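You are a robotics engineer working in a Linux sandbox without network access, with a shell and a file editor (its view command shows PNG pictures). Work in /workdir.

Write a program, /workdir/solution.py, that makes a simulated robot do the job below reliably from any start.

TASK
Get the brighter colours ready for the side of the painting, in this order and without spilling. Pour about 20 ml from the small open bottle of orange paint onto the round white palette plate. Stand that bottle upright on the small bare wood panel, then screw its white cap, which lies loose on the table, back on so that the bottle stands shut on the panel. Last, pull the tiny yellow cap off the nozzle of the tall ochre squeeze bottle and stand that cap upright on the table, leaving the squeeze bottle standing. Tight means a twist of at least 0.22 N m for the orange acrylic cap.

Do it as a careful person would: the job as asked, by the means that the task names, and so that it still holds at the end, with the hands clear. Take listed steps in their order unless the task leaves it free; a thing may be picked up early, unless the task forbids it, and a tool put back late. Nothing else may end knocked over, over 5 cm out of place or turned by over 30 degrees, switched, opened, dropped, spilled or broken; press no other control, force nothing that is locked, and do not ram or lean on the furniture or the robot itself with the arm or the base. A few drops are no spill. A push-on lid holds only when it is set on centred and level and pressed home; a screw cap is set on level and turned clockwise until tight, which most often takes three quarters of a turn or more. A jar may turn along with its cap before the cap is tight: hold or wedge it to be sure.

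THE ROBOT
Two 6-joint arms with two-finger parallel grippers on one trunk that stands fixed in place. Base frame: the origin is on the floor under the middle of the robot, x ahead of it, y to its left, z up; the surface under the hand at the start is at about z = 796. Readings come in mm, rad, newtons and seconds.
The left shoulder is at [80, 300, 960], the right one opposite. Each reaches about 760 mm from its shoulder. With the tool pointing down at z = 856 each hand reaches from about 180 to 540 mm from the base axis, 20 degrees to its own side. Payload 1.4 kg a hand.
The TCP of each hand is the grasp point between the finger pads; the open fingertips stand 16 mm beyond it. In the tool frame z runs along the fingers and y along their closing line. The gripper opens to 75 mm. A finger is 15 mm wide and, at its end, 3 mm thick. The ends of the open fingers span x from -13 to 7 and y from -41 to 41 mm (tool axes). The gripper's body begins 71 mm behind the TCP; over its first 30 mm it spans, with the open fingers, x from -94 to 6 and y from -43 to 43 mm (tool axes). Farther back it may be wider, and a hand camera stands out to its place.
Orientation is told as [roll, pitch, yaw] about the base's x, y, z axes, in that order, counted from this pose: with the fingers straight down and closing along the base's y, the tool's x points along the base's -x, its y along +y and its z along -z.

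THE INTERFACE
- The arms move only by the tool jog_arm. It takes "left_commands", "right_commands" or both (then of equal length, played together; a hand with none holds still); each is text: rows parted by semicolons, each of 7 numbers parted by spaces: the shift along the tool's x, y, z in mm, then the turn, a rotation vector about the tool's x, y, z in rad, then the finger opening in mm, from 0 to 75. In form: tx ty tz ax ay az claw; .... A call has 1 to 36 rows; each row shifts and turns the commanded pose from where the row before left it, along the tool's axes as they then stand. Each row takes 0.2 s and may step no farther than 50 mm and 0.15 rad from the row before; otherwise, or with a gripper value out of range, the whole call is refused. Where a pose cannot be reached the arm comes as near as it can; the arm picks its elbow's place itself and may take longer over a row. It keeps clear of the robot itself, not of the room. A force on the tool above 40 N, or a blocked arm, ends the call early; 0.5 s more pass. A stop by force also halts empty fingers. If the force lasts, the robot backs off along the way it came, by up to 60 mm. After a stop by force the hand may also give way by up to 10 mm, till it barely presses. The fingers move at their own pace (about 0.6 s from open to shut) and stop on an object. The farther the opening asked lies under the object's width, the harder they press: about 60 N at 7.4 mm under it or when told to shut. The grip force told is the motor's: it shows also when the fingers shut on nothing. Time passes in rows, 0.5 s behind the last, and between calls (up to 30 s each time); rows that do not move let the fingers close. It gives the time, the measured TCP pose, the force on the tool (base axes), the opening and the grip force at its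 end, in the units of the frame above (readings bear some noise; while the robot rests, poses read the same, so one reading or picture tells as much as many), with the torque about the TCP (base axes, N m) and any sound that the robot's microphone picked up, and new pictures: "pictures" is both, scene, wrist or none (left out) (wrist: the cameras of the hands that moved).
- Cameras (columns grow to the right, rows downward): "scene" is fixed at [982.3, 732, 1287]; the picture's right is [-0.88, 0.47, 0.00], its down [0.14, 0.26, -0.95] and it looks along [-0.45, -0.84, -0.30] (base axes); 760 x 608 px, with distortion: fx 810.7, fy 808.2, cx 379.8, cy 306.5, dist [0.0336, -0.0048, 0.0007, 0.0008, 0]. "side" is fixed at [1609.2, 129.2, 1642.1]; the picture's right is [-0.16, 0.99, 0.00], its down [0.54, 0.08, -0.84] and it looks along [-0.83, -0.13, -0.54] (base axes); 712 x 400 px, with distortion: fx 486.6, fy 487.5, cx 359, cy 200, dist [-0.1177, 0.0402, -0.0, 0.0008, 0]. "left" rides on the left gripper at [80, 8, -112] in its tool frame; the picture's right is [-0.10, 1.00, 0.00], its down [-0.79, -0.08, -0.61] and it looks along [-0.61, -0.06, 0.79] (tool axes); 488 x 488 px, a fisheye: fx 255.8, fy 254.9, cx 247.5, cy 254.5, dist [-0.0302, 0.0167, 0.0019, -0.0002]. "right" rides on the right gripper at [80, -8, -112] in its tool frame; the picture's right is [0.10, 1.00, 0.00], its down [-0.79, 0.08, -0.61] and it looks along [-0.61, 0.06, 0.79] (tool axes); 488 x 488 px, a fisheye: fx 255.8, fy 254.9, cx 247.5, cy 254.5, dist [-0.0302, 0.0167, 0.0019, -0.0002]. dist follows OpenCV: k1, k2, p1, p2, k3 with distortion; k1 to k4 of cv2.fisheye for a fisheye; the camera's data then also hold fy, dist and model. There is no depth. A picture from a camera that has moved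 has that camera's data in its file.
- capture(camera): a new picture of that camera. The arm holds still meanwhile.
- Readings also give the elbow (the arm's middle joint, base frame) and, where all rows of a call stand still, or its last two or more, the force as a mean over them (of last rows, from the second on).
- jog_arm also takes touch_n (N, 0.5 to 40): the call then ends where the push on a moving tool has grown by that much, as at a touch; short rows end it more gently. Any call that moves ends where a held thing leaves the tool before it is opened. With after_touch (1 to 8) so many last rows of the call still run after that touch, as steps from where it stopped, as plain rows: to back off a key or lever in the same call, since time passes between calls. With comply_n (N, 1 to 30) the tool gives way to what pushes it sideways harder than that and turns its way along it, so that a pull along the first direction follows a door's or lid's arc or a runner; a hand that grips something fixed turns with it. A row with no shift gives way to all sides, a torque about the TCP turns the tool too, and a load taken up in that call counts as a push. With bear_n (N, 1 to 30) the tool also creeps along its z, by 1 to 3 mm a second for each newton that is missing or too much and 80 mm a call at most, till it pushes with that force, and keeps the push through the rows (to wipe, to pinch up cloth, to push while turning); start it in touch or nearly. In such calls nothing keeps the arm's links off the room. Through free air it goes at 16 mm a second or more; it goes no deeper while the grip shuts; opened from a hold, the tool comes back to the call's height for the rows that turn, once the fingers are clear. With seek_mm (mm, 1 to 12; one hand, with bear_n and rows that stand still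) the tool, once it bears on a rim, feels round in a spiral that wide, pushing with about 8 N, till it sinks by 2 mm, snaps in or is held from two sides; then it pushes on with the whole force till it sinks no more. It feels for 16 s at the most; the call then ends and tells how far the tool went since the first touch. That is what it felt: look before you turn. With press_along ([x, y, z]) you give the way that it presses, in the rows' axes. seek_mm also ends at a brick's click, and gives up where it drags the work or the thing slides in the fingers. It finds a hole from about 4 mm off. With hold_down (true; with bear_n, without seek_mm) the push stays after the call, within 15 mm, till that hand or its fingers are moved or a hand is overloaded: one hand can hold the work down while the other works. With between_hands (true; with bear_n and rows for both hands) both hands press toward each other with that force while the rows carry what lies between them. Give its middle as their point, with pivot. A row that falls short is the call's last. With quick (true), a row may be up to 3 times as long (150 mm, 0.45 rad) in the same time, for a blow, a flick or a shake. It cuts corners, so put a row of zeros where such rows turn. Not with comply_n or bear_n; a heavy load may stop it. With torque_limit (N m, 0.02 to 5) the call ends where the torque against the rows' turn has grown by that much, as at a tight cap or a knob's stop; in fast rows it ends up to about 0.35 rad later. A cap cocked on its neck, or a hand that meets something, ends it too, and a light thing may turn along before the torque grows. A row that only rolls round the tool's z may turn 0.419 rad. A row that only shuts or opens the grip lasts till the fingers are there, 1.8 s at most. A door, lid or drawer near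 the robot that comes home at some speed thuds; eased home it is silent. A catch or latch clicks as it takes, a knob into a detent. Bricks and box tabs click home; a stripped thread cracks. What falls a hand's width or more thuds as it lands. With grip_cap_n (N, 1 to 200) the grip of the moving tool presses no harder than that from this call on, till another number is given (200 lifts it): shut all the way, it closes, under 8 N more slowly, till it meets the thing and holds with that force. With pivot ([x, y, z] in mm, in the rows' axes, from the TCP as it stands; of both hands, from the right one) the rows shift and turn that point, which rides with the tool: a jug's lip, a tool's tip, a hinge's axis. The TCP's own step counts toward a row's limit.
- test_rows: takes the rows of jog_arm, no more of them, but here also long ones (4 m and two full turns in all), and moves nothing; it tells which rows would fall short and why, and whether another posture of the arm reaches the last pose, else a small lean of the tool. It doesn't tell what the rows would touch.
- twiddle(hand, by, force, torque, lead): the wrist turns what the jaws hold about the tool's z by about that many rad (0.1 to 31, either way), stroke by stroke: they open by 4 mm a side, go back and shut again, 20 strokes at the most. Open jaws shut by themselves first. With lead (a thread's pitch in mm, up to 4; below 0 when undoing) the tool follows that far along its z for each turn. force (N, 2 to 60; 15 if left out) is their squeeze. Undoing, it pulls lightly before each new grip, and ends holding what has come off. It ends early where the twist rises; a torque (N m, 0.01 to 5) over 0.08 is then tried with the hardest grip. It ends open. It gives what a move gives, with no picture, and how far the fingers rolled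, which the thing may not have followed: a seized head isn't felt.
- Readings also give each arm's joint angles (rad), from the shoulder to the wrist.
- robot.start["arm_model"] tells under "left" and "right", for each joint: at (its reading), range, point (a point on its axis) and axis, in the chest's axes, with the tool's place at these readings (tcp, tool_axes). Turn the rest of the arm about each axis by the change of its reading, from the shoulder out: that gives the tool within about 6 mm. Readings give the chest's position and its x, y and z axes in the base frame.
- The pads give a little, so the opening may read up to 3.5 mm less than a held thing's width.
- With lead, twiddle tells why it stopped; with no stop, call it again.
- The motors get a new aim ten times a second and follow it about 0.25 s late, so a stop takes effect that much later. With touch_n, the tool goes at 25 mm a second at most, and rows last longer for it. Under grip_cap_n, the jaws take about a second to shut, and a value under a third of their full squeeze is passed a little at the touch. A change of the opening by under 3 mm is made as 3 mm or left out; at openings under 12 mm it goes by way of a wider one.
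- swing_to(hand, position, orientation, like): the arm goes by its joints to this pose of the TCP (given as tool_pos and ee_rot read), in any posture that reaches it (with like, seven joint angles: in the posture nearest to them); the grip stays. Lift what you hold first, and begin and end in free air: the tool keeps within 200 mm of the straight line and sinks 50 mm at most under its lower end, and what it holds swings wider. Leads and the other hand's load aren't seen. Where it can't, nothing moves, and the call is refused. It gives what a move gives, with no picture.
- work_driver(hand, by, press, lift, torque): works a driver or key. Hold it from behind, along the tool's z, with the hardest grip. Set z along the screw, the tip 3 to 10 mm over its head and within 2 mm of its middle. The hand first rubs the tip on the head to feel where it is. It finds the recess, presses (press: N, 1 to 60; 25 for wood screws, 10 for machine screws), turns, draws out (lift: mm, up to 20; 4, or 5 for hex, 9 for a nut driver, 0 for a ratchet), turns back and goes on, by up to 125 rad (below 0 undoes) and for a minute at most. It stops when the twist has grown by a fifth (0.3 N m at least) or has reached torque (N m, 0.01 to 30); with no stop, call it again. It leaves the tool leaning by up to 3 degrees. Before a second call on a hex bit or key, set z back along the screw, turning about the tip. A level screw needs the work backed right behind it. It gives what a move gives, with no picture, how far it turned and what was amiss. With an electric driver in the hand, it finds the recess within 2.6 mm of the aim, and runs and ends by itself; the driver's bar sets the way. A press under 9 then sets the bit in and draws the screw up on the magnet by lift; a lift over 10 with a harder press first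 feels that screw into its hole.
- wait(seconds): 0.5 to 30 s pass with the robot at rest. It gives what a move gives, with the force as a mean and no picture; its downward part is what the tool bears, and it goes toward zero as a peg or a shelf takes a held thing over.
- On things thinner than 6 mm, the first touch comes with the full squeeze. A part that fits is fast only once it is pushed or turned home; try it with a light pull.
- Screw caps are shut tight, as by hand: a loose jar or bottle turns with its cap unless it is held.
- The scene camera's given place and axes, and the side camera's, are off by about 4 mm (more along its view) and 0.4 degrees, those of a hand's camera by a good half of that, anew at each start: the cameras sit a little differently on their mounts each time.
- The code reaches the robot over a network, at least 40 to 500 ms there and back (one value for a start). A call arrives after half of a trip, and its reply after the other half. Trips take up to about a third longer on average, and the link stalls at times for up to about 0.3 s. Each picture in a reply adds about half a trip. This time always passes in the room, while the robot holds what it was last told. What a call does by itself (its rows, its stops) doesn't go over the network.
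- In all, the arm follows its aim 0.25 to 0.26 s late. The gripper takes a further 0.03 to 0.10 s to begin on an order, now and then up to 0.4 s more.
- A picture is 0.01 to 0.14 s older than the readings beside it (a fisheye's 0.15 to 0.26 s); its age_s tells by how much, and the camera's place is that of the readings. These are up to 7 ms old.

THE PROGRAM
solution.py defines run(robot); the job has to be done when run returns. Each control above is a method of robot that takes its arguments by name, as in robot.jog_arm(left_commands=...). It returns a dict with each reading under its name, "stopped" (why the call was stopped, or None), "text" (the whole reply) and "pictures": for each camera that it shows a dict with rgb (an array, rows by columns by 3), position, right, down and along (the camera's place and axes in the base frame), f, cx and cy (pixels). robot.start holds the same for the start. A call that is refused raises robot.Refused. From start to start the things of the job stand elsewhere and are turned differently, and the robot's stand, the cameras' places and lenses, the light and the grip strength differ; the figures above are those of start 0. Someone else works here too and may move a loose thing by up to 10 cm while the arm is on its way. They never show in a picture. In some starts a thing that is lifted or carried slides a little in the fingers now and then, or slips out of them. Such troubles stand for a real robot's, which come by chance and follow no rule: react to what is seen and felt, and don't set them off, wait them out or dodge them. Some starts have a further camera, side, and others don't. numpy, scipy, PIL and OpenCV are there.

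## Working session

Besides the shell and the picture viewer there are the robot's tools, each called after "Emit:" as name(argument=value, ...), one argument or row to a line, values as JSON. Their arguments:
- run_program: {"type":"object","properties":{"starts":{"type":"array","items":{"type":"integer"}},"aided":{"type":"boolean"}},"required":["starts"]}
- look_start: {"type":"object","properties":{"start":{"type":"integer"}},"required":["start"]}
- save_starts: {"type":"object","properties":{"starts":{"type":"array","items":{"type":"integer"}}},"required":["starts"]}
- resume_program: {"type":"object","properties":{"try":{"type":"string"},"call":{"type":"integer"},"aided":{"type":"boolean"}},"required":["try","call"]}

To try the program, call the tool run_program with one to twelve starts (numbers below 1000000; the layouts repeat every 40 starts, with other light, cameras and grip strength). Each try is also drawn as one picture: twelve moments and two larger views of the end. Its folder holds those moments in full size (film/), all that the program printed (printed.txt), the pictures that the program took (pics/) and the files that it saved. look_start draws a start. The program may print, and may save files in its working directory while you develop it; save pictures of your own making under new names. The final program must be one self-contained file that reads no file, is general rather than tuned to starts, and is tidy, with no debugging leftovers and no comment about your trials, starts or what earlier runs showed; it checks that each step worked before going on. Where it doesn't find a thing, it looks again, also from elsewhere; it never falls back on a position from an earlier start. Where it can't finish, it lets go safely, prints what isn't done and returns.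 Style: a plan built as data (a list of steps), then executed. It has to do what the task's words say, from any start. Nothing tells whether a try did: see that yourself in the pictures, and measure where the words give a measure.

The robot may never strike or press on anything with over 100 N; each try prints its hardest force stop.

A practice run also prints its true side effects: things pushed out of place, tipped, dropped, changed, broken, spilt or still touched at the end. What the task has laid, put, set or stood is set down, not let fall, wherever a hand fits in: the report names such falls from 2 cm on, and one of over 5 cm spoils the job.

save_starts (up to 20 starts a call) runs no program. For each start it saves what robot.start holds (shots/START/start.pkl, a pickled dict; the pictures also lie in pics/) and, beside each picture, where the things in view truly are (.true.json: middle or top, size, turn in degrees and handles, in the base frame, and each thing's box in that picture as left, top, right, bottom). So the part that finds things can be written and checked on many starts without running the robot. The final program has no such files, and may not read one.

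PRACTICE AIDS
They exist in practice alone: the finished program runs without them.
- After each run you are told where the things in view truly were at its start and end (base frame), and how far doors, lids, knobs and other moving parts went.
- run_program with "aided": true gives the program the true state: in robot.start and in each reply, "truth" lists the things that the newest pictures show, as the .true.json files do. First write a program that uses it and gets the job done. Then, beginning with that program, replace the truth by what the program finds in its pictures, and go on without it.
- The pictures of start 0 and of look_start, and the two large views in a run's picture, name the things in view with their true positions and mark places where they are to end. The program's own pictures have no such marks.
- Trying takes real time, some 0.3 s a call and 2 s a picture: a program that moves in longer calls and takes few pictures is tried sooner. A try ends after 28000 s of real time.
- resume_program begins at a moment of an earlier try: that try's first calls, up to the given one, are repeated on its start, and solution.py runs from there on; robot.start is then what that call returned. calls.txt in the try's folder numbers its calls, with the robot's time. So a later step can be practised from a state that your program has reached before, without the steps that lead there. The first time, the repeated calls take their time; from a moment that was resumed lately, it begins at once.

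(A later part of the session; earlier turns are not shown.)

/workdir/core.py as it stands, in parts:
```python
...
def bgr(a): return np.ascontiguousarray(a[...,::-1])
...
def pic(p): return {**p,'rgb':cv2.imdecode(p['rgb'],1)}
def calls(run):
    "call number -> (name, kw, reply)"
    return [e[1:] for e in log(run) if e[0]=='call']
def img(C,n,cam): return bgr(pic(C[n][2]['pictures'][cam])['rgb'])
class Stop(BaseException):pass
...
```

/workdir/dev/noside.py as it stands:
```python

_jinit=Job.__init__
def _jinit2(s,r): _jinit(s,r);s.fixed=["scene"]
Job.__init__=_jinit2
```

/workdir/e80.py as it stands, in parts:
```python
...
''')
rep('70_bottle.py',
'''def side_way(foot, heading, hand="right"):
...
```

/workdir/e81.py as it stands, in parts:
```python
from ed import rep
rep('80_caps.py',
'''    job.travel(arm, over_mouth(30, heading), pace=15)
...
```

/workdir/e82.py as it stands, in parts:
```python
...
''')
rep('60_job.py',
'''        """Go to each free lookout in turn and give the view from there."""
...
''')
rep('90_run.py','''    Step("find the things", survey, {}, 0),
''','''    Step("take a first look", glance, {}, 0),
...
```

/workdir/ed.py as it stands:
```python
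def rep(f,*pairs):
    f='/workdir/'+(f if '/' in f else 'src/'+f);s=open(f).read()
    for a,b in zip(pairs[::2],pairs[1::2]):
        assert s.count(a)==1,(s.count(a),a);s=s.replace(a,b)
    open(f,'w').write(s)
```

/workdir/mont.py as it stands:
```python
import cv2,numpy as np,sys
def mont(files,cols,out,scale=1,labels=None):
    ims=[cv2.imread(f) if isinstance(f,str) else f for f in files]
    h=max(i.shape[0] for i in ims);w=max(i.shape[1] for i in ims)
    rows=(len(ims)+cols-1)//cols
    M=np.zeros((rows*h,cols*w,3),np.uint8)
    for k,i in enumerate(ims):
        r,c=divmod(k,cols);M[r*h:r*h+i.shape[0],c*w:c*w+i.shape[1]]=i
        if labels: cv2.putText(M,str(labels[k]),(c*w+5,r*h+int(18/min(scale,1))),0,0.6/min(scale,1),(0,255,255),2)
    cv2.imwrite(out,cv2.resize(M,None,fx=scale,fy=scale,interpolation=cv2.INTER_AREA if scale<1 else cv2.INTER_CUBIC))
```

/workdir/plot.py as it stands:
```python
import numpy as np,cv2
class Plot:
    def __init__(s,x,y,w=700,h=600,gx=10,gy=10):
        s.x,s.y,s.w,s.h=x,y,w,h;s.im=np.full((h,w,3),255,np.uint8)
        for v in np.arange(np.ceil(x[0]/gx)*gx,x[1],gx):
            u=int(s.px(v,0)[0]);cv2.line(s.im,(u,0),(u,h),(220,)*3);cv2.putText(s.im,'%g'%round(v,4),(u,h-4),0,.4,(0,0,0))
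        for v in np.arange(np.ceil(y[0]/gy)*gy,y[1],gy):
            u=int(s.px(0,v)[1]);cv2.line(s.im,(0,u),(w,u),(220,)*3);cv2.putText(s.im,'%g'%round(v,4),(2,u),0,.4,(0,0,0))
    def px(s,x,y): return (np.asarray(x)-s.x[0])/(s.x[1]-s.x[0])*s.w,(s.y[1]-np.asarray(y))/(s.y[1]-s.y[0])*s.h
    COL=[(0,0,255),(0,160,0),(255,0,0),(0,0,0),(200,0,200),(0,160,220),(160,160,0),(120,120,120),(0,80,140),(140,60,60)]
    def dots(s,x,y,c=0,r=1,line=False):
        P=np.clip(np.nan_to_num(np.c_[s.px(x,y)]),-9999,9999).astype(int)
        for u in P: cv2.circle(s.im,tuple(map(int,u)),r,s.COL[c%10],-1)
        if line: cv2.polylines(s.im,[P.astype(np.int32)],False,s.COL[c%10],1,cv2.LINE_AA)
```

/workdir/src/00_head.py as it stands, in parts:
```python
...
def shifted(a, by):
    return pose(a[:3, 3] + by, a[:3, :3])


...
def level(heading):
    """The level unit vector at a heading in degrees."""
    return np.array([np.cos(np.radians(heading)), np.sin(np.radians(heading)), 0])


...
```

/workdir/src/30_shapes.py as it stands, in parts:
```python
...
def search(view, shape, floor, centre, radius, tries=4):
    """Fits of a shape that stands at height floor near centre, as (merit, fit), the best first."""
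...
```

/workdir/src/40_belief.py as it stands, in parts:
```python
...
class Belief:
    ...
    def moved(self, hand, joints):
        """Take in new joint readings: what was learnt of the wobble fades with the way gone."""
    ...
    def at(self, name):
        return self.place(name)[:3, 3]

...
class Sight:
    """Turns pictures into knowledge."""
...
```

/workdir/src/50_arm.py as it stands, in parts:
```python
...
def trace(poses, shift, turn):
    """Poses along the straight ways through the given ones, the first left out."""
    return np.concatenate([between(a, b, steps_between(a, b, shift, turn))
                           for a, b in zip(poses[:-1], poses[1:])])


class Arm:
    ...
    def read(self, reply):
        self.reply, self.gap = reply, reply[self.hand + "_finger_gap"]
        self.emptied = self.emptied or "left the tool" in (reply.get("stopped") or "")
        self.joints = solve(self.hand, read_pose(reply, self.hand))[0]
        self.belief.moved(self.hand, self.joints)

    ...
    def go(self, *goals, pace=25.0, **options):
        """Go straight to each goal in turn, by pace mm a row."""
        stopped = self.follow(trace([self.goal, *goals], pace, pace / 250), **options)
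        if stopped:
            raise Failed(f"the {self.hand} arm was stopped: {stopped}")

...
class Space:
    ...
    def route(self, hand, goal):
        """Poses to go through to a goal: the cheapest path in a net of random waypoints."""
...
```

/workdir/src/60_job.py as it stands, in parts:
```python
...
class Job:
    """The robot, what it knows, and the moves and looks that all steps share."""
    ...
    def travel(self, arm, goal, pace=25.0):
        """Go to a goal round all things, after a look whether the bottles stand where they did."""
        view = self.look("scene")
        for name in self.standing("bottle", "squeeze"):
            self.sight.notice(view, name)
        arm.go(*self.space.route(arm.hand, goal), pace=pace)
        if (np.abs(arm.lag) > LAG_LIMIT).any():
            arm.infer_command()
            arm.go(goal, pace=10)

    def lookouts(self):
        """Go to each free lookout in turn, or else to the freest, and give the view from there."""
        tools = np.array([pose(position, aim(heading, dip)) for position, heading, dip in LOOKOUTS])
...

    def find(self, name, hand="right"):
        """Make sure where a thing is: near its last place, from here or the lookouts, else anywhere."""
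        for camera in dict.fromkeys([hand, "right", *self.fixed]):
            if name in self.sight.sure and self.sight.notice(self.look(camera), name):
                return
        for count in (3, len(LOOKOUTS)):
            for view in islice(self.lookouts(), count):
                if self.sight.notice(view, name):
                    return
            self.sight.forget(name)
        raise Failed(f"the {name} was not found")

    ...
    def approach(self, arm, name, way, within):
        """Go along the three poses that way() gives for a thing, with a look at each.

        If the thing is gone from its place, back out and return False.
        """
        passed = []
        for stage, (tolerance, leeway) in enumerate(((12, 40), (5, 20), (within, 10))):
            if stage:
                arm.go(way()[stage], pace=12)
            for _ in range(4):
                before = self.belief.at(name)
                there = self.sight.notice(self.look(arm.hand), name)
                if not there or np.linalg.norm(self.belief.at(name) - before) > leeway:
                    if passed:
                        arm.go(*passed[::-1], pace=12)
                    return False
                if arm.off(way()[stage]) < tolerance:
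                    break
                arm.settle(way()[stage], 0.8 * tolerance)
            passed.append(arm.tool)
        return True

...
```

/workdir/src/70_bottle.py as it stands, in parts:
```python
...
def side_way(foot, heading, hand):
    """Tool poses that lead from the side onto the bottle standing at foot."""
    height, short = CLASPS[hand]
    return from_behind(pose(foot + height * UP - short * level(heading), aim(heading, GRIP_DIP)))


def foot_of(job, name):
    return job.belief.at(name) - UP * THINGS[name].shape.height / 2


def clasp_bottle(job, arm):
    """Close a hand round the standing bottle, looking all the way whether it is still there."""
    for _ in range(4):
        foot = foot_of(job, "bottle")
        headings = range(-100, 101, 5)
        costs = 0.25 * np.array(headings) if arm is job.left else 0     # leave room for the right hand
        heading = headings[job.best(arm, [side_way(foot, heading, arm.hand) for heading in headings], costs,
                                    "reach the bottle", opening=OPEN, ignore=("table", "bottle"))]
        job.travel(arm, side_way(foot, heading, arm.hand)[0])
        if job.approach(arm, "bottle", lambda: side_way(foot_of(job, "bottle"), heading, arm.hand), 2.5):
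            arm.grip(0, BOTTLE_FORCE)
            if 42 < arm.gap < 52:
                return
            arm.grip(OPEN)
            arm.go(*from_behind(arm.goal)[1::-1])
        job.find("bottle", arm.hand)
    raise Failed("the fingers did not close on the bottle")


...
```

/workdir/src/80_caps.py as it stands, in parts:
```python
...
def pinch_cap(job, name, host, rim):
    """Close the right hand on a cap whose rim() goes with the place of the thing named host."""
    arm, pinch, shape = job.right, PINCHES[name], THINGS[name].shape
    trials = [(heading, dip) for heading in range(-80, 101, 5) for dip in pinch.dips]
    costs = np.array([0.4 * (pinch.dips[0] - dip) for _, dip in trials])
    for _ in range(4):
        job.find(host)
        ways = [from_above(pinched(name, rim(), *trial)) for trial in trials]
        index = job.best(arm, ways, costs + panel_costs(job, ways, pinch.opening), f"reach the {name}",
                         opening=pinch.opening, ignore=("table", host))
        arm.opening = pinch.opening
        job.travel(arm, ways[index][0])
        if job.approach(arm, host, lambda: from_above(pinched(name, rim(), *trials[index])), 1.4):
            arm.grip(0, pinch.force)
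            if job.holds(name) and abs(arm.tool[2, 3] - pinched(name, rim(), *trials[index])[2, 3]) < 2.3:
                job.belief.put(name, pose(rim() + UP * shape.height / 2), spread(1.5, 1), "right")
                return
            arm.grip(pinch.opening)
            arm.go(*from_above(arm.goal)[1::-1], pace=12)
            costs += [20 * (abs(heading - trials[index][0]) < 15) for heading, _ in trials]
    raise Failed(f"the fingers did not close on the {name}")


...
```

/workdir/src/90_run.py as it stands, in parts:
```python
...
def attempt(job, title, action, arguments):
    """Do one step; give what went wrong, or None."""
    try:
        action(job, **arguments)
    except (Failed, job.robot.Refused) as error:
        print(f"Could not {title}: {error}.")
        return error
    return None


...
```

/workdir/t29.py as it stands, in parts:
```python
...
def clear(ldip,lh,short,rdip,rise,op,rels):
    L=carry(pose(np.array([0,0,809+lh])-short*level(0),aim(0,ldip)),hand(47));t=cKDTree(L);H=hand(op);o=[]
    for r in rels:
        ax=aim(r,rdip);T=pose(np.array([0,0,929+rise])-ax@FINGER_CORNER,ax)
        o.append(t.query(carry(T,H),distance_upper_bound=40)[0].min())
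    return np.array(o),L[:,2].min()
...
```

```bash
cd /workdir && cat dev/stir.py; for r in runs/029_*; do echo $r; cat $r/printed.txt | cut -c1-200; done; cat build.sh
```

```text
def seat_cap(job):
    def over_mouth(height, heading, off=0):
        return stood(job, "cap", mouth(job) + height * UP + off, heading)
    arm, headings = job.right, free_headings(job)
    ways = [[over_mouth(height, heading) for height in (30, -SEAT_DEPTH)] for heading in headings]
    heading = headings[job.best(arm, ways, -0.15 * np.array(headings), "set the cap on",
                                enough=20, ignore=("table", "bottle", "left"))]
    job.travel(arm, over_mouth(30, heading), pace=15)
    for height in (30, 15, 6):
        arm.go(over_mouth(height, heading), pace=10)
        job.sight.track(job.check_hold("cap"), "bottle")
    def st():
        o=foot_of(job,'cap')-mouth(job);return '(%.1f %.1f %.1f)'%(o@level(heading),o@level(heading+90),o[2])
    for a,b in [(3,0),(-3,0),(0,2.5),(0,-2.5),(4,2),(-4,-2),(-2,-2),(0,0)]:
        off=a*level(heading)+b*level(heading+90)
        arm.go(over_mouth(8, heading), over_mouth(5, heading, off), pace=5)
        arm.settle(over_mouth(5, heading, off), 1)
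        arm.go(over_mouth(-8, heading, off), pace=4)
        o=[st()]
        for r in (2.5,4.5,6.5,8.5):
            if foot_of(job,'cap')[2]-mouth(job)[2]<-4: break
            arm.follow([over_mouth(-8, heading, off+r*level(h)) for h in range(0,361,30)],rest=0)
            o.append(st())
        arm.go(over_mouth(-13, heading, off), pace=4)
        job.sight.track(job.check_hold("cap"), "bottle")
        print(a,b,*o,'end',st(),'lean %.1f'%lean(job.belief.place('cap')),job.left.reply['left_tool_pos'])
    arm.go(over_mouth(30, heading), pace=10)
PLAN=[Step("set the white cap on the neck", seat_cap, {}, 1)]
runs/029_start1
About 19 ml of paint lie on the plate.
tilt 119.67873417345373
All done.
runs/029_start12
About 19 ml of paint lie on the plate.
tilt 119.40833105748261
All done.
runs/029_start19
About 19 ml of paint lie on the plate.
tilt 119.58619180140713
All done.
runs/029_start6
About 20 ml of paint lie on the plate.
tilt 119.31579139572075
All done.
#!/bin/bash
# build.sh [clean | extra files...]
cd /workdir
if [ "$1" = clean ]; then cat src/*.py > solution.py; else cat src/*.py "$@" dev/trace.py > solution.py; fi
python3 -m py_compile solution.py && wc -l solution.py
```

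```bash
cd /workdir && cat > dev/moved.py <<'E'

# practice only: emulate a thing that is moved while the arm is on its way
_BLIND=[None];_DONE=set()
_notice0,_travel0=Sight.notice,Job.travel
def _notice1(s,view,name): return True if name==_BLIND[0] else _notice0(s,view,name)
def _travel1(s,*a,**k):
    try: _travel0(s,*a,**k)
    finally: _BLIND[0]=None
Sight.notice,Job.travel=_notice1,_travel1
_RAD={'bottle':24,'squeeze':32,'plate':122,'panel':80,'pail':90,'roll':45,'cap':15}
def _mover(name,action):
    def f(job,**k):
        b=job.belief
        if name not in _DONE:
            _DONE.add(name);rng=np.random.default_rng(int(abs(job.robot.start['right_tool_pos'][0]*1000+job.robot.start['left_tool_pos'][1]*10))+len(_DONE))
            best=None
            for _ in range(60):
                d=rng.uniform(30,100)*level(rng.uniform(0,360));p=b.at(name)+d
                gap=min(np.linalg.norm((p-b.at(o))[:2])-_RAD[o]-_RAD[name] for o in _RAD if o!=name and o in b.base and not b.holder[o])
                if best is None or gap>best[0]: best=(gap,d)
                if gap>5: break
            b.base[name]=shifted(b.base[name],best[1]);_BLIND[0]=name
            print('MOVED',name,(-best[1]).round())
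        return action(job,**k)
    return f
_WHAT={take_bottle:'bottle',pour:'plate',stand_bottle:'panel',take_cap:'cap',pull_tip:'squeeze'}
PLAN=[p._replace(action=_mover(_WHAT[p.action],p.action)) if p.action in _WHAT else p for p in PLAN]
_jinit5=Job.__init__
def _jinit6(s,r): _DONE.clear();_BLIND[0]=None;_jinit5(s,r)
Job.__init__=_jinit6
E
./build.sh dev/moved.py dev/noside.py
```

```text
1989 solution.py
```

Emit:
run_program(
  starts=[1,3,6,12,19,24],
  aided=true,
)

```text
start 1: the program ran to its end; ended at 332 s after 219 calls; force stops 0; side effects: none; picture: runs/036_start1/film.png
truly, at the start (base frame, mm): orange acrylic bottle middle [470.0, -20.0, 871.0], turned -90.0 degrees; palette plate middle [750.0, -152.0, 816.0], turned -90.0 degrees; bare wood panel middle [465.0, -189.0, 804.0], turned -162.0 degrees; yellow paint squeeze bottle middle [605.0, -262.0, 903.0], turned -90.0 degrees; orange acrylic cap middle [450.0, -310.0, 808.0], turned -90.0 degrees; green flat brush middle [402.0, 407.0, 810.0], turned 28.0 degrees; nozzle cap middle [605.0, -262.0, 1005.0], turned -90.0 degrees; taped painting middle [620.0, 208.0, 802.0], turned -92.0 degrees; paper towel roll middle [641.0, -363.0, 939.0], turned -90.0 degrees; roll's loose sheet middle [639.0, -398.0, 940.0], its own corners [[682.0, -357.0, 801.0], [586.0, -388.0, 800.0], [577.0, -379.0, 1076.0], [676.0, -346.0, 1078.0]], 7% lying open; black pencil middle [555.0, 538.0, 804.0], turned 4.0 degrees; red tube plug middle [496.0, 596.0, 810.0], turned 12.0 degrees; clear brush guard middle [567.0, 582.0, 806.0], turned 13.0 degrees; gesso jar lid middle [438.0, 638.0, 829.0], turned -90.0 degrees; gesso jar middle [438.0, 638.0, 816.0], turned -90.0 degrees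; brown pointed brush middle [573.0, 614.0, 808.0], turned -168.0 degrees
truly, at the end (base frame, mm): orange acrylic bottle middle [471.0, -194.0, 875.0], turned 154.0 degrees; palette plate middle [750.0, -152.0, 816.0], turned -90.0 degrees; bare wood panel middle [466.0, -189.0, 804.0], turned -162.0 degrees; yellow paint squeeze bottle middle [605.0, -261.0, 903.0], turned -89.0 degrees; orange acrylic cap middle [471.0, -194.0, 937.0], turned 2.0 degrees; green flat brush middle [402.0, 407.0, 810.0], turned 28.0 degrees; nozzle cap middle [450.0, -312.0, 805.0], turned 18.0 degrees; taped painting middle [620.0, 208.0, 802.0], turned -92.0 degrees; paper towel roll middle [641.0, -363.0, 939.0], turned -90.0 degrees; roll's loose sheet middle [639.0, -398.0, 940.0], its own corners [[682.0, -357.0, 801.0], [586.0, -388.0, 800.0], [577.0, -379.0, 1076.0], [676.0, -346.0, 1078.0]], 7% lying open; black pencil middle [555.0, 538.0, 804.0], turned 4.0 degrees; red tube plug middle [496.0, 596.0, 810.0], turned 12.0 degrees; clear brush guard middle [567.0, 582.0, 806.0], turned 13.0 degrees; gesso jar lid middle [438.0, 638.0, 829.0], turned -90.0 degrees; gesso jar middle [438.0, 638.0, 816.0], turned -90.0 degrees; brown pointed brush middle [573.0, 614.0, 808.0], turned -168.0 degrees
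truly, parts that move: pail's wire loop turns from 0 (shut) to 85 (open) degrees: -0 at the start, -0 to -0 on the way, -0 at the end
MOVED bottle [-15.  38.  -0.]
MOVED plate [ 10. -36.  -0.]
About 21 ml of paint lie on the plate.
MOVED panel [ 26. -54.  -0.]
MOVED cap [78. -3. -0.]
The white cap is tight: it stood a twist of 0.67 N m.
MOVED squeeze [74. 38. -0.]
All done.

start 3: the program ran to its end; ended at 328 s after 204 calls; force stops 0; side effects: none; picture: runs/036_start3/film.png
truly, at the start (base frame, mm): orange acrylic bottle middle [470.0, -70.0, 871.0], turned -90.0 degrees; palette plate middle [750.0, -202.0, 816.0], turned -90.0 degrees; bare wood panel middle [440.0, -235.0, 804.0], turned 0.0 degrees; yellow paint squeeze bottle middle [531.0, -369.0, 903.0], turned 118.0 degrees; green flat brush middle [402.0, 357.0, 810.0], turned 28.0 degrees; orange acrylic cap middle [450.0, -360.0, 808.0], turned -90.0 degrees; nozzle cap middle [531.0, -369.0, 1005.0], turned 118.0 degrees; black pencil middle [555.0, 488.0, 804.0], turned 4.0 degrees; red tube plug middle [496.0, 546.0, 810.0], turned 12.0 degrees; paper towel roll middle [641.0, -413.0, 939.0], turned -90.0 degrees; taped painting middle [620.0, 158.0, 802.0], turned -92.0 degrees; roll's loose sheet middle [639.0, -448.0, 940.0], its own corners [[682.0, -407.0, 801.0], [586.0, -438.0, 800.0], [577.0, -429.0, 1076.0], [676.0, -396.0, 1078.0]], 7% lying open; gesso jar lid middle [438.0, 588.0, 829.0], turned -90.0 degrees; clear brush guard middle [567.0, 532.0, 806.0], turned 13.0 degrees; gesso jar middle [438.0, 588.0, 816.0], turned -90.0 degrees; brown pointed brush middle [573.0, 564.0, 808.0], turned -168.0 degrees
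truly, at the end (base frame, mm): orange acrylic bottle middle [441.0, -209.0, 875.0], turned -117.0 degrees; palette plate middle [750.0, -202.0, 816.0], turned -90.0 degrees; bare wood panel middle [440.0, -235.0, 804.0], turned 0.0 degrees; yellow paint squeeze bottle middle [530.0, -369.0, 903.0], turned 118.0 degrees; orange acrylic cap middle [441.0, -209.0, 937.0], turned 83.0 degrees; green flat brush middle [402.0, 357.0, 810.0], turned 28.0 degrees; black pencil middle [555.0, 488.0, 804.0], turned 4.0 degrees; nozzle cap middle [434.0, -359.0, 805.0], turned 127.0 degrees; taped painting middle [620.0, 158.0, 802.0], turned -92.0 degrees; red tube plug middle [496.0, 546.0, 810.0], turned 12.0 degrees; paper towel roll middle [641.0, -413.0, 939.0], turned -90.0 degrees; gesso jar lid middle [438.0, 588.0, 829.0], turned -90.0 degrees; clear brush guard middle [567.0, 532.0, 806.0], turned 13.0 degrees; roll's loose sheet middle [639.0, -448.0, 940.0], its own corners [[682.0, -407.0, 801.0], [586.0, -438.0, 800.0], [577.0, -429.0, 1076.0], [676.0, -396.0, 1078.0]], 7% lying open; gesso jar middle [438.0, 588.0, 816.0], turned -90.0 degrees; brown pointed brush middle [573.0, 564.0, 808.0], turned -168.0 degrees
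truly, parts that move: pail's wire loop turns from 0 (shut) to 85 (open) degrees: -0 at the start, -0 to -0 on the way, -0 at the end
MOVED bottle [ 27. -14.  -0.]
MOVED plate [-33. -26.  -0.]
About 19 ml of paint lie on the plate.
MOVED panel [ -2. -38.  -0.]
MOVED cap [ 5. 65. -0.]
The white cap is tight: it stood a twist of 0.62 N m.
MOVED squeeze [86.  7. -0.]
All done.

start 6: the program ran to its end; ended at 267 s after 167 calls; force stops 0; side effects: orange acrylic tipped; spilled 58 ml or g; something was spilt; picture: runs/036_start6/film.png
truly, at the start (base frame, mm): orange acrylic bottle middle [335.0, -144.0, 871.0], turned -24.0 degrees; palette plate middle [750.0, -252.0, 816.0], turned -90.0 degrees; bare wood panel middle [426.0, -292.0, 804.0], turned -90.0 degrees; yellow paint squeeze bottle middle [570.0, -361.0, 903.0], turned -74.0 degrees; green flat brush middle [402.0, 307.0, 810.0], turned 28.0 degrees; orange acrylic cap middle [450.0, -410.0, 808.0], turned -90.0 degrees; nozzle cap middle [570.0, -361.0, 1005.0], turned -74.0 degrees; black pencil middle [555.0, 438.0, 804.0], turned 4.0 degrees; red tube plug middle [496.0, 496.0, 810.0], turned 12.0 degrees; gesso jar lid middle [438.0, 538.0, 829.0], turned -90.0 degrees; gesso jar middle [438.0, 538.0, 816.0], turned -90.0 degrees; clear brush guard middle [567.0, 482.0, 806.0], turned 13.0 degrees; brown pointed brush middle [573.0, 514.0, 808.0], turned -168.0 degrees; clear brush tube middle [571.0, 513.0, 810.0], turned 12.0 degrees; pink eraser middle [525.0, 554.0, 806.0], turned -76.0 degrees; paper towel roll middle [641.0, -463.0, 939.0], turned -90.0 degrees
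truly, at the end (base frame, mm): orange acrylic bottle middle [334.0, -288.0, 24.0], turned 154.0 degrees; palette plate middle [750.0, -252.0, 816.0], turned -90.0 degrees; bare wood panel middle [426.0, -292.0, 804.0], turned -90.0 degrees; yellow paint squeeze bottle middle [570.0, -361.0, 903.0], turned -74.0 degrees; green flat brush middle [402.0, 307.0, 810.0], turned 28.0 degrees; nozzle cap middle [570.0, -361.0, 1005.0], turned -74.0 degrees; black pencil middle [555.0, 438.0, 804.0], turned 4.0 degrees; red tube plug middle [496.0, 496.0, 810.0], turned 12.0 degrees; gesso jar lid middle [438.0, 538.0, 829.0], turned -90.0 degrees; gesso jar middle [438.0, 538.0, 816.0], turned -90.0 degrees; clear brush guard middle [567.0, 482.0, 806.0], turned 13.0 degrees; brown pointed brush middle [573.0, 514.0, 808.0], turned -168.0 degrees; clear brush tube middle [571.0, 513.0, 810.0], turned 12.0 degrees; pink eraser middle [525.0, 554.0, 806.0], turned -76.0 degrees; orange acrylic cap middle [450.0, -410.0, 808.0], turned -90.0 degrees; taped painting middle [620.0, 108.0, 802.0], turned -92.0 degrees
MOVED bottle [ 68. -71.  -0.]
  (call 43) Could not take the orange bottle: the bottle was not found.
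  (call 67) Could not take the orange bottle: the bottle was not found.
  (call 91) Could not take the orange bottle: the bottle was not found.
  (call 115) Could not take the orange bottle: the bottle was not found.
  (call 139) Could not take the orange bottle: the bottle was not found.
  (call 163) Could not take the orange bottle: the bottle was not found.
Not done: take the orange bottle; pour 20 ml on the plate; stand the bottle on the panel; hold the bottle with the left hand; take the white cap; set the white cap on the neck; screw the white cap tight; let go of the bottle; pull the yellow cap off; stand the yellow cap on the table; take the hands away.

start 12: the program ran to its end; ended at 316 s after 191 calls; force stops 0; side effects: none; picture: runs/036_start12/film.png
truly, at the start (base frame, mm): orange acrylic bottle middle [520.0, -20.0, 871.0], turned -90.0 degrees; palette plate middle [800.0, -152.0, 816.0], turned -90.0 degrees; bare wood panel middle [480.0, -185.0, 804.0], turned 169.0 degrees; yellow paint squeeze bottle middle [634.0, -222.0, 903.0], turned -175.0 degrees; orange acrylic cap middle [500.0, -310.0, 808.0], turned -90.0 degrees; green flat brush middle [452.0, 407.0, 810.0], turned 28.0 degrees; nozzle cap middle [634.0, -222.0, 1005.0], turned -175.0 degrees; taped painting middle [670.0, 208.0, 802.0], turned -92.0 degrees; paper towel roll middle [691.0, -363.0, 939.0], turned -90.0 degrees; roll's loose sheet middle [689.0, -398.0, 940.0], its own corners [[732.0, -357.0, 801.0], [636.0, -388.0, 800.0], [627.0, -379.0, 1076.0], [726.0, -346.0, 1078.0]], 7% lying open; black pencil middle [605.0, 538.0, 804.0], turned 4.0 degrees; red tube plug middle [546.0, 596.0, 810.0], turned 12.0 degrees; gesso jar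 lid middle [488.0, 638.0, 829.0], turned -90.0 degrees; gesso jar middle [488.0, 638.0, 816.0], turned -90.0 degrees; clear brush guard middle [617.0, 582.0, 806.0], turned 13.0 degrees; brown pointed brush middle [623.0, 614.0, 808.0], turned -168.0 degrees
truly, at the end (base frame, mm): orange acrylic bottle middle [481.0, -179.0, 875.0], turned -116.0 degrees; palette plate middle [800.0, -152.0, 816.0], turned -90.0 degrees; bare wood panel middle [481.0, -185.0, 804.0], turned 169.0 degrees; yellow paint squeeze bottle middle [634.0, -222.0, 903.0], turned -175.0 degrees; orange acrylic cap middle [481.0, -179.0, 937.0], turned -8.0 degrees; green flat brush middle [452.0, 407.0, 810.0], turned 28.0 degrees; nozzle cap middle [501.0, -306.0, 805.0], turned -129.0 degrees; paper towel roll middle [691.0, -363.0, 939.0], turned -90.0 degrees; taped painting middle [670.0, 208.0, 802.0], turned -92.0 degrees; roll's loose sheet middle [689.0, -398.0, 940.0], its own corners [[732.0, -357.0, 801.0], [636.0, -388.0, 800.0], [627.0, -379.0, 1076.0], [726.0, -346.0, 1078.0]], 7% lying open; black pencil middle [605.0, 538.0, 804.0], turned 4.0 degrees; red tube plug middle [546.0, 596.0, 810.0], turned 12.0 degrees; gesso jar lid middle [488.0, 638.0, 829.0], turned -90.0 degrees; gesso jar middle [488.0, 638.0, 816.0], turned -90.0 degrees; clear brush guard middle [617.0, 582.0, 806.0], turned 13.0 degrees; brown pointed brush middle [623.0, 614.0, 808.0], turned -168.0 degrees
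truly, parts that move: pail's wire loop turns from 0 (shut) to 85 (open) degrees: -0 at the start, -0 to -0 on the way, -0 at the end
MOVED bottle [90.  6. -0.]
MOVED plate [-22. -21.  -0.]
About 20 ml of paint lie on the plate.
MOVED panel [-24. -36.  -0.]
MOVED cap [-10. -38.  -0.]
The white cap is tight: it stood a twist of 0.69 N m.
MOVED squeeze [ -4. -32.  -0.]
All done.

start 19: the program ran to its end; ended at 393 s after 231 calls; force stops 0; side effects: none; picture: runs/036_start19/film.png
truly, at the start (base frame, mm): orange acrylic bottle middle [413.0, 2.0, 871.0], turned 176.0 degrees; palette plate middle [800.0, -152.0, 816.0], turned -90.0 degrees; bare wood panel middle [504.0, -188.0, 804.0], turned 99.0 degrees; yellow paint squeeze bottle middle [655.0, -262.0, 903.0], turned -90.0 degrees; orange acrylic cap middle [500.0, -310.0, 808.0], turned -90.0 degrees; green flat brush middle [452.0, 407.0, 810.0], turned 28.0 degrees; nozzle cap middle [655.0, -262.0, 1005.0], turned -90.0 degrees; taped painting middle [670.0, 208.0, 802.0], turned -92.0 degrees; paper towel roll middle [691.0, -363.0, 939.0], turned -90.0 degrees; roll's loose sheet middle [689.0, -398.0, 940.0], its own corners [[732.0, -357.0, 801.0], [636.0, -388.0, 800.0], [627.0, -379.0, 1076.0], [726.0, -346.0, 1078.0]], 7% lying open; black pencil middle [605.0, 538.0, 804.0], turned 4.0 degrees; red tube plug middle [546.0, 596.0, 810.0], turned 12.0 degrees; gesso jar lid middle [488.0, 638.0, 829.0], turned -90.0 degrees; gesso jar middle [488.0, 638.0, 816.0], turned -90.0 degrees; clear brush guard middle [617.0, 582.0, 806.0], turned 13.0 degrees; brown pointed brush middle [623.0, 614.0, 808.0], turned -168.0 degrees
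truly, at the end (base frame, mm): orange acrylic bottle middle [516.0, -189.0, 875.0], turned 72.0 degrees; palette plate middle [800.0, -152.0, 816.0], turned -90.0 degrees; bare wood panel middle [504.0, -187.0, 804.0], turned 99.0 degrees; yellow paint squeeze bottle middle [655.0, -262.0, 903.0], turned -90.0 degrees; orange acrylic cap middle [516.0, -189.0, 937.0], turned 6.0 degrees; green flat brush middle [452.0, 407.0, 810.0], turned 28.0 degrees; nozzle cap middle [500.0, -309.0, 805.0], turned -16.0 degrees; paper towel roll middle [691.0, -363.0, 939.0], turned -90.0 degrees; taped painting middle [670.0, 208.0, 802.0], turned -92.0 degrees; roll's loose sheet middle [689.0, -398.0, 940.0], its own corners [[732.0, -357.0, 801.0], [636.0, -388.0, 800.0], [627.0, -379.0, 1076.0], [726.0, -346.0, 1078.0]], 7% lying open; black pencil middle [605.0, 538.0, 804.0], turned 4.0 degrees; red tube plug middle [546.0, 596.0, 810.0], turned 12.0 degrees; gesso jar lid middle [488.0, 638.0, 829.0], turned -90.0 degrees; gesso jar middle [488.0, 638.0, 816.0], turned -90.0 degrees; clear brush guard middle [617.0, 582.0, 806.0], turned 13.0 degrees; brown pointed brush middle [623.0, 614.0, 808.0], turned -168.0 degrees
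truly, parts that move: pail's wire loop turns from 0 (shut) to 85 (open) degrees: -0 at the start, -0 to -0 on the way, -0 at the end; teal spray bottle trigger turns from 0 (shut) to 18 (open) degrees: -0 at the start, -0 to -0 on the way, -0 at the end
MOVED bottle [94. 21. -0.]
MOVED plate [-33. -36.  -0.]
About 21 ml of paint lie on the plate.
MOVED panel [-47. -23.  -0.]
MOVED cap [91. 11. -0.]
The white cap is tight: it stood a twist of 0.71 N m.
MOVED squeeze [-43. -23.  -0.]
All done.

start 24: the program ran to its end; ended at 22 s after 15 calls; force stops 0; side effects: none; picture: runs/036_start24/film.png
truly, at the start (base frame, mm): orange acrylic bottle middle [730.0, -95.0, 871.0], turned 59.0 degrees; palette plate middle [598.0, -500.0, 816.0], turned -180.0 degrees; bare wood panel middle [550.0, -218.0, 804.0], turned 13.0 degrees; yellow paint squeeze bottle middle [488.0, -355.0, 903.0], turned 180.0 degrees; orange acrylic cap middle [440.0, -200.0, 808.0], turned -180.0 degrees; paper towel roll middle [387.0, -391.0, 939.0], turned 180.0 degrees; roll's loose sheet middle [352.0, -389.0, 940.0], its own corners [[393.0, -432.0, 801.0], [362.0, -336.0, 800.0], [369.0, -326.0, 1076.0], [404.0, -426.0, 1078.0]], 7% lying open; nozzle cap middle [488.0, -355.0, 1005.0], turned 180.0 degrees; black flat brush middle [349.0, -522.0, 902.0], turned -3.0 degrees; wide wash brush middle [345.0, -545.0, 901.0], turned -10.0 degrees; water pail middle [402.0, -550.0, 856.0], turned 180.0 degrees; pail's wire loop middle [407.0, -645.0, 898.0], turned to -0.0 degrees (shut 0.0, open 85.0)
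truly, at the end (base frame, mm): orange acrylic bottle middle [730.0, -95.0, 871.0], turned 59.0 degrees; palette plate middle [598.0, -500.0, 816.0], turned -180.0 degrees; bare wood panel middle [550.0, -218.0, 804.0], turned 13.0 degrees; yellow paint squeeze bottle middle [488.0, -355.0, 903.0], turned 180.0 degrees; nozzle cap middle [488.0, -355.0, 1005.0], turned 180.0 degrees; orange acrylic cap middle [440.0, -200.0, 808.0], turned -180.0 degrees; paper towel roll middle [387.0, -391.0, 939.0], turned 180.0 degrees; roll's loose sheet middle [352.0, -389.0, 940.0], its own corners [[393.0, -432.0, 801.0], [362.0, -336.0, 800.0], [369.0, -326.0, 1076.0], [404.0, -426.0, 1078.0]], 7% lying open; black flat brush middle [349.0, -522.0, 902.0], turned -3.0 degrees; wide wash brush middle [345.0, -545.0, 901.0], turned -10.0 degrees
truly, parts that move: pail's wire loop turns from 0 (shut) to 85 (open) degrees: -0 at the start, -0 to -0 on the way, -0 at the end
MOVED bottle [-33. -43.  -0.]
  (call 11) Could not take the orange bottle: there is no room to reach the bottle.
  (call 11) Could not take the orange bottle: there is no room to reach the bottle.
  (call 11) Could not take the orange bottle: there is no room to reach the bottle.
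  (call 11) Could not take the orange bottle: there is no room to reach the bottle.
  (call 11) Could not take the orange bottle: there is no room to reach the bottle.
  (call 11) Could not take the orange bottle: there is no room to reach the bottle.
Not done: take the orange bottle; pour 20 ml on the plate; stand the bottle on the panel; hold the bottle with the left hand; take the white cap; set the white cap on the neck; screw the white cap tight; let go of the bottle; pull the yellow cap off; stand the yellow cap on the table; take the hands away.
```

```bash
cd /workdir && awk '/^== take the orange/,/^-- err/' runs/036_start6/trace.txt | grep -v "room share\|right right" | cut -c1-170 | sed 's/cmd-q[^g]*gap/gap/; s/F \[.*\] M \[[^]]*\]//' | head -14; ls runs/036_start6/film | tr '\n' ' '; python3 - <<'E'
from core import *
C=calls('036_start6');ims=[]
for n in range(9,18):
    for cam,p in C[n][2].get('pictures',{}).items():
        im=cv2.resize(bgr(pic(p)['rgb']),(310,280));cv2.putText(im,'%d %s'%(n,cam),(5,20),0,.7,(0,255,0),2);ims.append(im)
ims=(ims+[0*ims[0]]*8)[:8]
cv2.imwrite('v/a.png',np.vstack([np.hstack(ims[:4]),np.hstack(ims[4:])]))
E
ls -la runs/025_start250 | head; cat runs/025_start250/printed.txt | head; grep -c . /dev/null; python3 - <<'E'
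from core import *
import collections,re
c=collections.Counter()
for d in sorted(glob.glob('runs/03[45]_start*')):
    for k,kw,r in calls(d[5:]):
        for l in r.get('text','').split('\n'):
            if re.search('sound|heard|crack|thud|click',l): c[re.sub(r'[\d.]+','#',l)[:90]]+=1
print(c)
E
```

```text
== take the orange bottle call 11
   fuse #12 scene squeeze share 0.89 n 133 [-14.6  -0.9  -7.7   0.2  -1.3  -0.2] 
   route [[305.0, -116.0, 990.0], [278.0, -152.0, 921.0]]
 #13 r t 25.6 tcp [ 292.1 -142.3  941.5] gap 75.0    off [-13.9  -9.3 -20.   -5.3   3.2   0.
 #14 r t 27.3 tcp [ 287.6 -145.   939.5] gap 75.0    off [ -9.4  -6.6 -18.1  -4.9   4.4   0.7
   fuse #15 right bottle share 0.88 n 71 [ 68.2 -77.8  -1.2   3.4  -1.3   0.2] REJECTED
   put bottle [ 339.7 -153.9  871.5] {}
   fuse #15 right bottle share 0.88 n 71 [-0.1 -0.4 -1.8  3.3 -1.4  0.2] 
   fuse #16 right bottle share 0.88 n 70 [ 0.   0.  -0.1  3.1 -1.4  0.3] 
   fuse #17 scene bottle share 0.98 n 126 [-3.5  0.8  0.9  3.7  0.5  0.8] 
   fuse #17 scene squeeze share 0.91 n 136 [-15.1  -0.9  -8.    0.1  -1.4   0. ] 
   route [[322.0, -223.0, 962.0], [320.0, -226.0, 921.0]]
 #18 r t 32.6 tcp [ 306.9 -233.4  906.8] gap 75.0    off [13.1  7.4 13.9  4.8 -3.7 -0.7]
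 #19 r t 34.4 tcp [ 319.4 -228.4  918.5] gap 75.0    off [ 0.6  2.3  2.2  0.7 -0.1  0.3]
00_0s.png 01_20s.png 02_43s.png 03_80s.png 04_108s.png 05_137s.png 06_167s.png 07_195s.png 08_218s.png 09_238s.png 10_251s.png 11_267s.png total 816
drwxr-xr-x   4 agent agent   4096 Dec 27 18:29 .
drwxr-xr-x 184 agent agent   4096 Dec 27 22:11 ..
drwxr-xr-x   2 agent agent   4096 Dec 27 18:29 film
-rw-r--r--   1 agent agent 723106 Jan  1  1970 film.png
drwxr-xr-x   2 agent agent   4096 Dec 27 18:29 pics
-rw-r--r--   1 agent agent      0 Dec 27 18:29 printed.txt
-rw-r--r--   1 agent agent  91210 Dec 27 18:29 solution.py
0
Counter({'heard: pop': 24})
```

View /workdir/v/a.png

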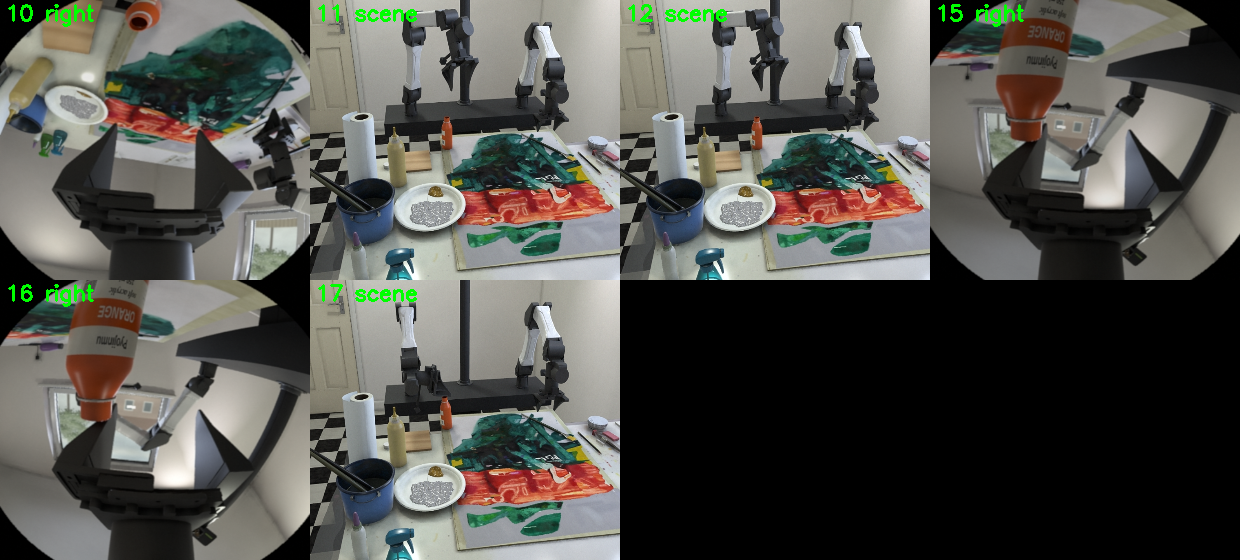

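```bash
cd /workdir && cp -r src src_bak35 && python3 - <<'E'
from ed import rep
rep('60_job.py','''        """Go to a goal round all things, after a look whether the bottles stand where they did."""
''','''        """Go to a goal round all things, after a look whether the bottles stand where they did.

        Give the poses that the tool has passed on the last stretch of its way.
        """
''','''        arm.go(*self.space.route(arm.hand, goal), pace=pace)
''','''        route = [arm.goal, *self.space.route(arm.hand, goal)]
        arm.go(*route[1:], pace=pace)
''','''            arm.go(goal, pace=10)

    def lookouts''','''            arm.go(goal, pace=10)
        return list(trace(route, 25, 0.1)[-5:])

    def lookouts''','''        """Go along the three poses that way() gives for a thing, with a look at each.

        If the thing is gone from its place, back out and return False.
        """
        passed = []
''','''        """Go to and along the three poses that way() gives for a thing, with a look at each.

        If the thing is gone from its place, back out the same way and return False.
        """
        passed = self.travel(arm, way()[0])
''','''                    if passed:
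                        arm.go(*passed[::-1], pace=12)
''','''                    arm.go(*passed[::-1], pace=12)
''','''    def find(self, name, hand="right"):''','''    def find(self, name):''',
'''        for camera in dict.fromkeys([hand, "right", *self.fixed]):''','''        for camera in ["right", *self.fixed]:''')
rep('70_bottle.py','''    for _ in range(4):
        foot = foot_of(job, "bottle")
''','''    for _ in range(4):
        job.find("bottle")
        foot = foot_of(job, "bottle")
''','''        job.travel(arm, side_way(foot, heading, arm.hand)[0])
''','','''        job.find("bottle", arm.hand)
''','')
rep('80_caps.py','''        job.travel(arm, ways[index][0])
''','')
rep('90_run.py','except (Failed, job.robot.Refused) as error:','except (Failed, job.robot.Refused, np.linalg.LinAlgError) as error:')
E
sed -i 's/def _travel1(s,\*a,\*\*k):/def _travel1(s,*a,**k):/; s/try: _travel0(s/try: return _travel0(s/' dev/moved.py
python3 - <<'E'
s=open('/workdir/dev/moved.py').read()
s=s.replace("                if best is None","                if name!='plate' and not(335<p[0]<735): continue\n                if best is None")
open('/workdir/dev/moved.py','w').write(s)
E
grep -n "find(" src/*.py; for r in runs/03[0-5]_start*; do awk -v r=${r#runs/} '/^== /{s=$2} s=="hold" && /notice.*left|REJ/ {print r, $0}' $r/trace.txt; done | cut -c1-150 | head; ./build.sh dev/moved.py dev/noside.py
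```

```text
src/60_job.py:68:    def find(self, name):
src/70_bottle.py:36:        job.find("bottle")
src/70_bottle.py:136:        job.find("plate")
src/70_bottle.py:212:    job.find("bottle")
src/70_bottle.py:224:        job.find("panel")
src/80_caps.py:45:        job.find(host)
src/80_caps.py:108:            job.find("bottle")
030_start368    fuse #77 left room share 0.28 n 81 [ 0.  -0.   0.  -0.1  0.  -3.5] REJECTED
030_start381    fuse #82 left bottle share 0.90 n 119 [41.1  4.6  2.4  1.   0.3 -0. ] REJECTED
030_start381    fuse #83 left room share 0.30 n 105 [ 0.  -0.   0.   1.1 -0.3  3.4] REJECTED
030_start381    fuse #84 scene bottle share 0.89 n 117 [-37.7  -1.2   5.8  -0.3   0.2  -0. ] REJECTED
030_start381    fuse #84 scene bottle share 0.88 n 115 [-39.1  -2.8   5.2  -0.1  -0.1   0. ] REJECTED
030_start381    fuse #86 left bottle share 0.89 n 116 [49.9 15.2 -0.9  1.5 -0.4  0.1] REJECTED
030_start381    fuse #87 left room share 0.31 n 95 [ 0.   0.  -0.   0.4 -1.2  4.2] REJECTED
030_start381    fuse #88 scene bottle share 0.76 n 99 [-40.3  -4.1   4.9   0.2  -0.3  -0.1] REJECTED
030_start381    fuse #96 left room share 0.35 n 99 [ 0.   0.   0.  -0.1  0.4 -3.2] REJECTED
030_start382    fuse #78 left room share 0.36 n 107 [-0.   0.  -0.  -2.  -0.4  3.3] REJECTED
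1992 solution.py
```

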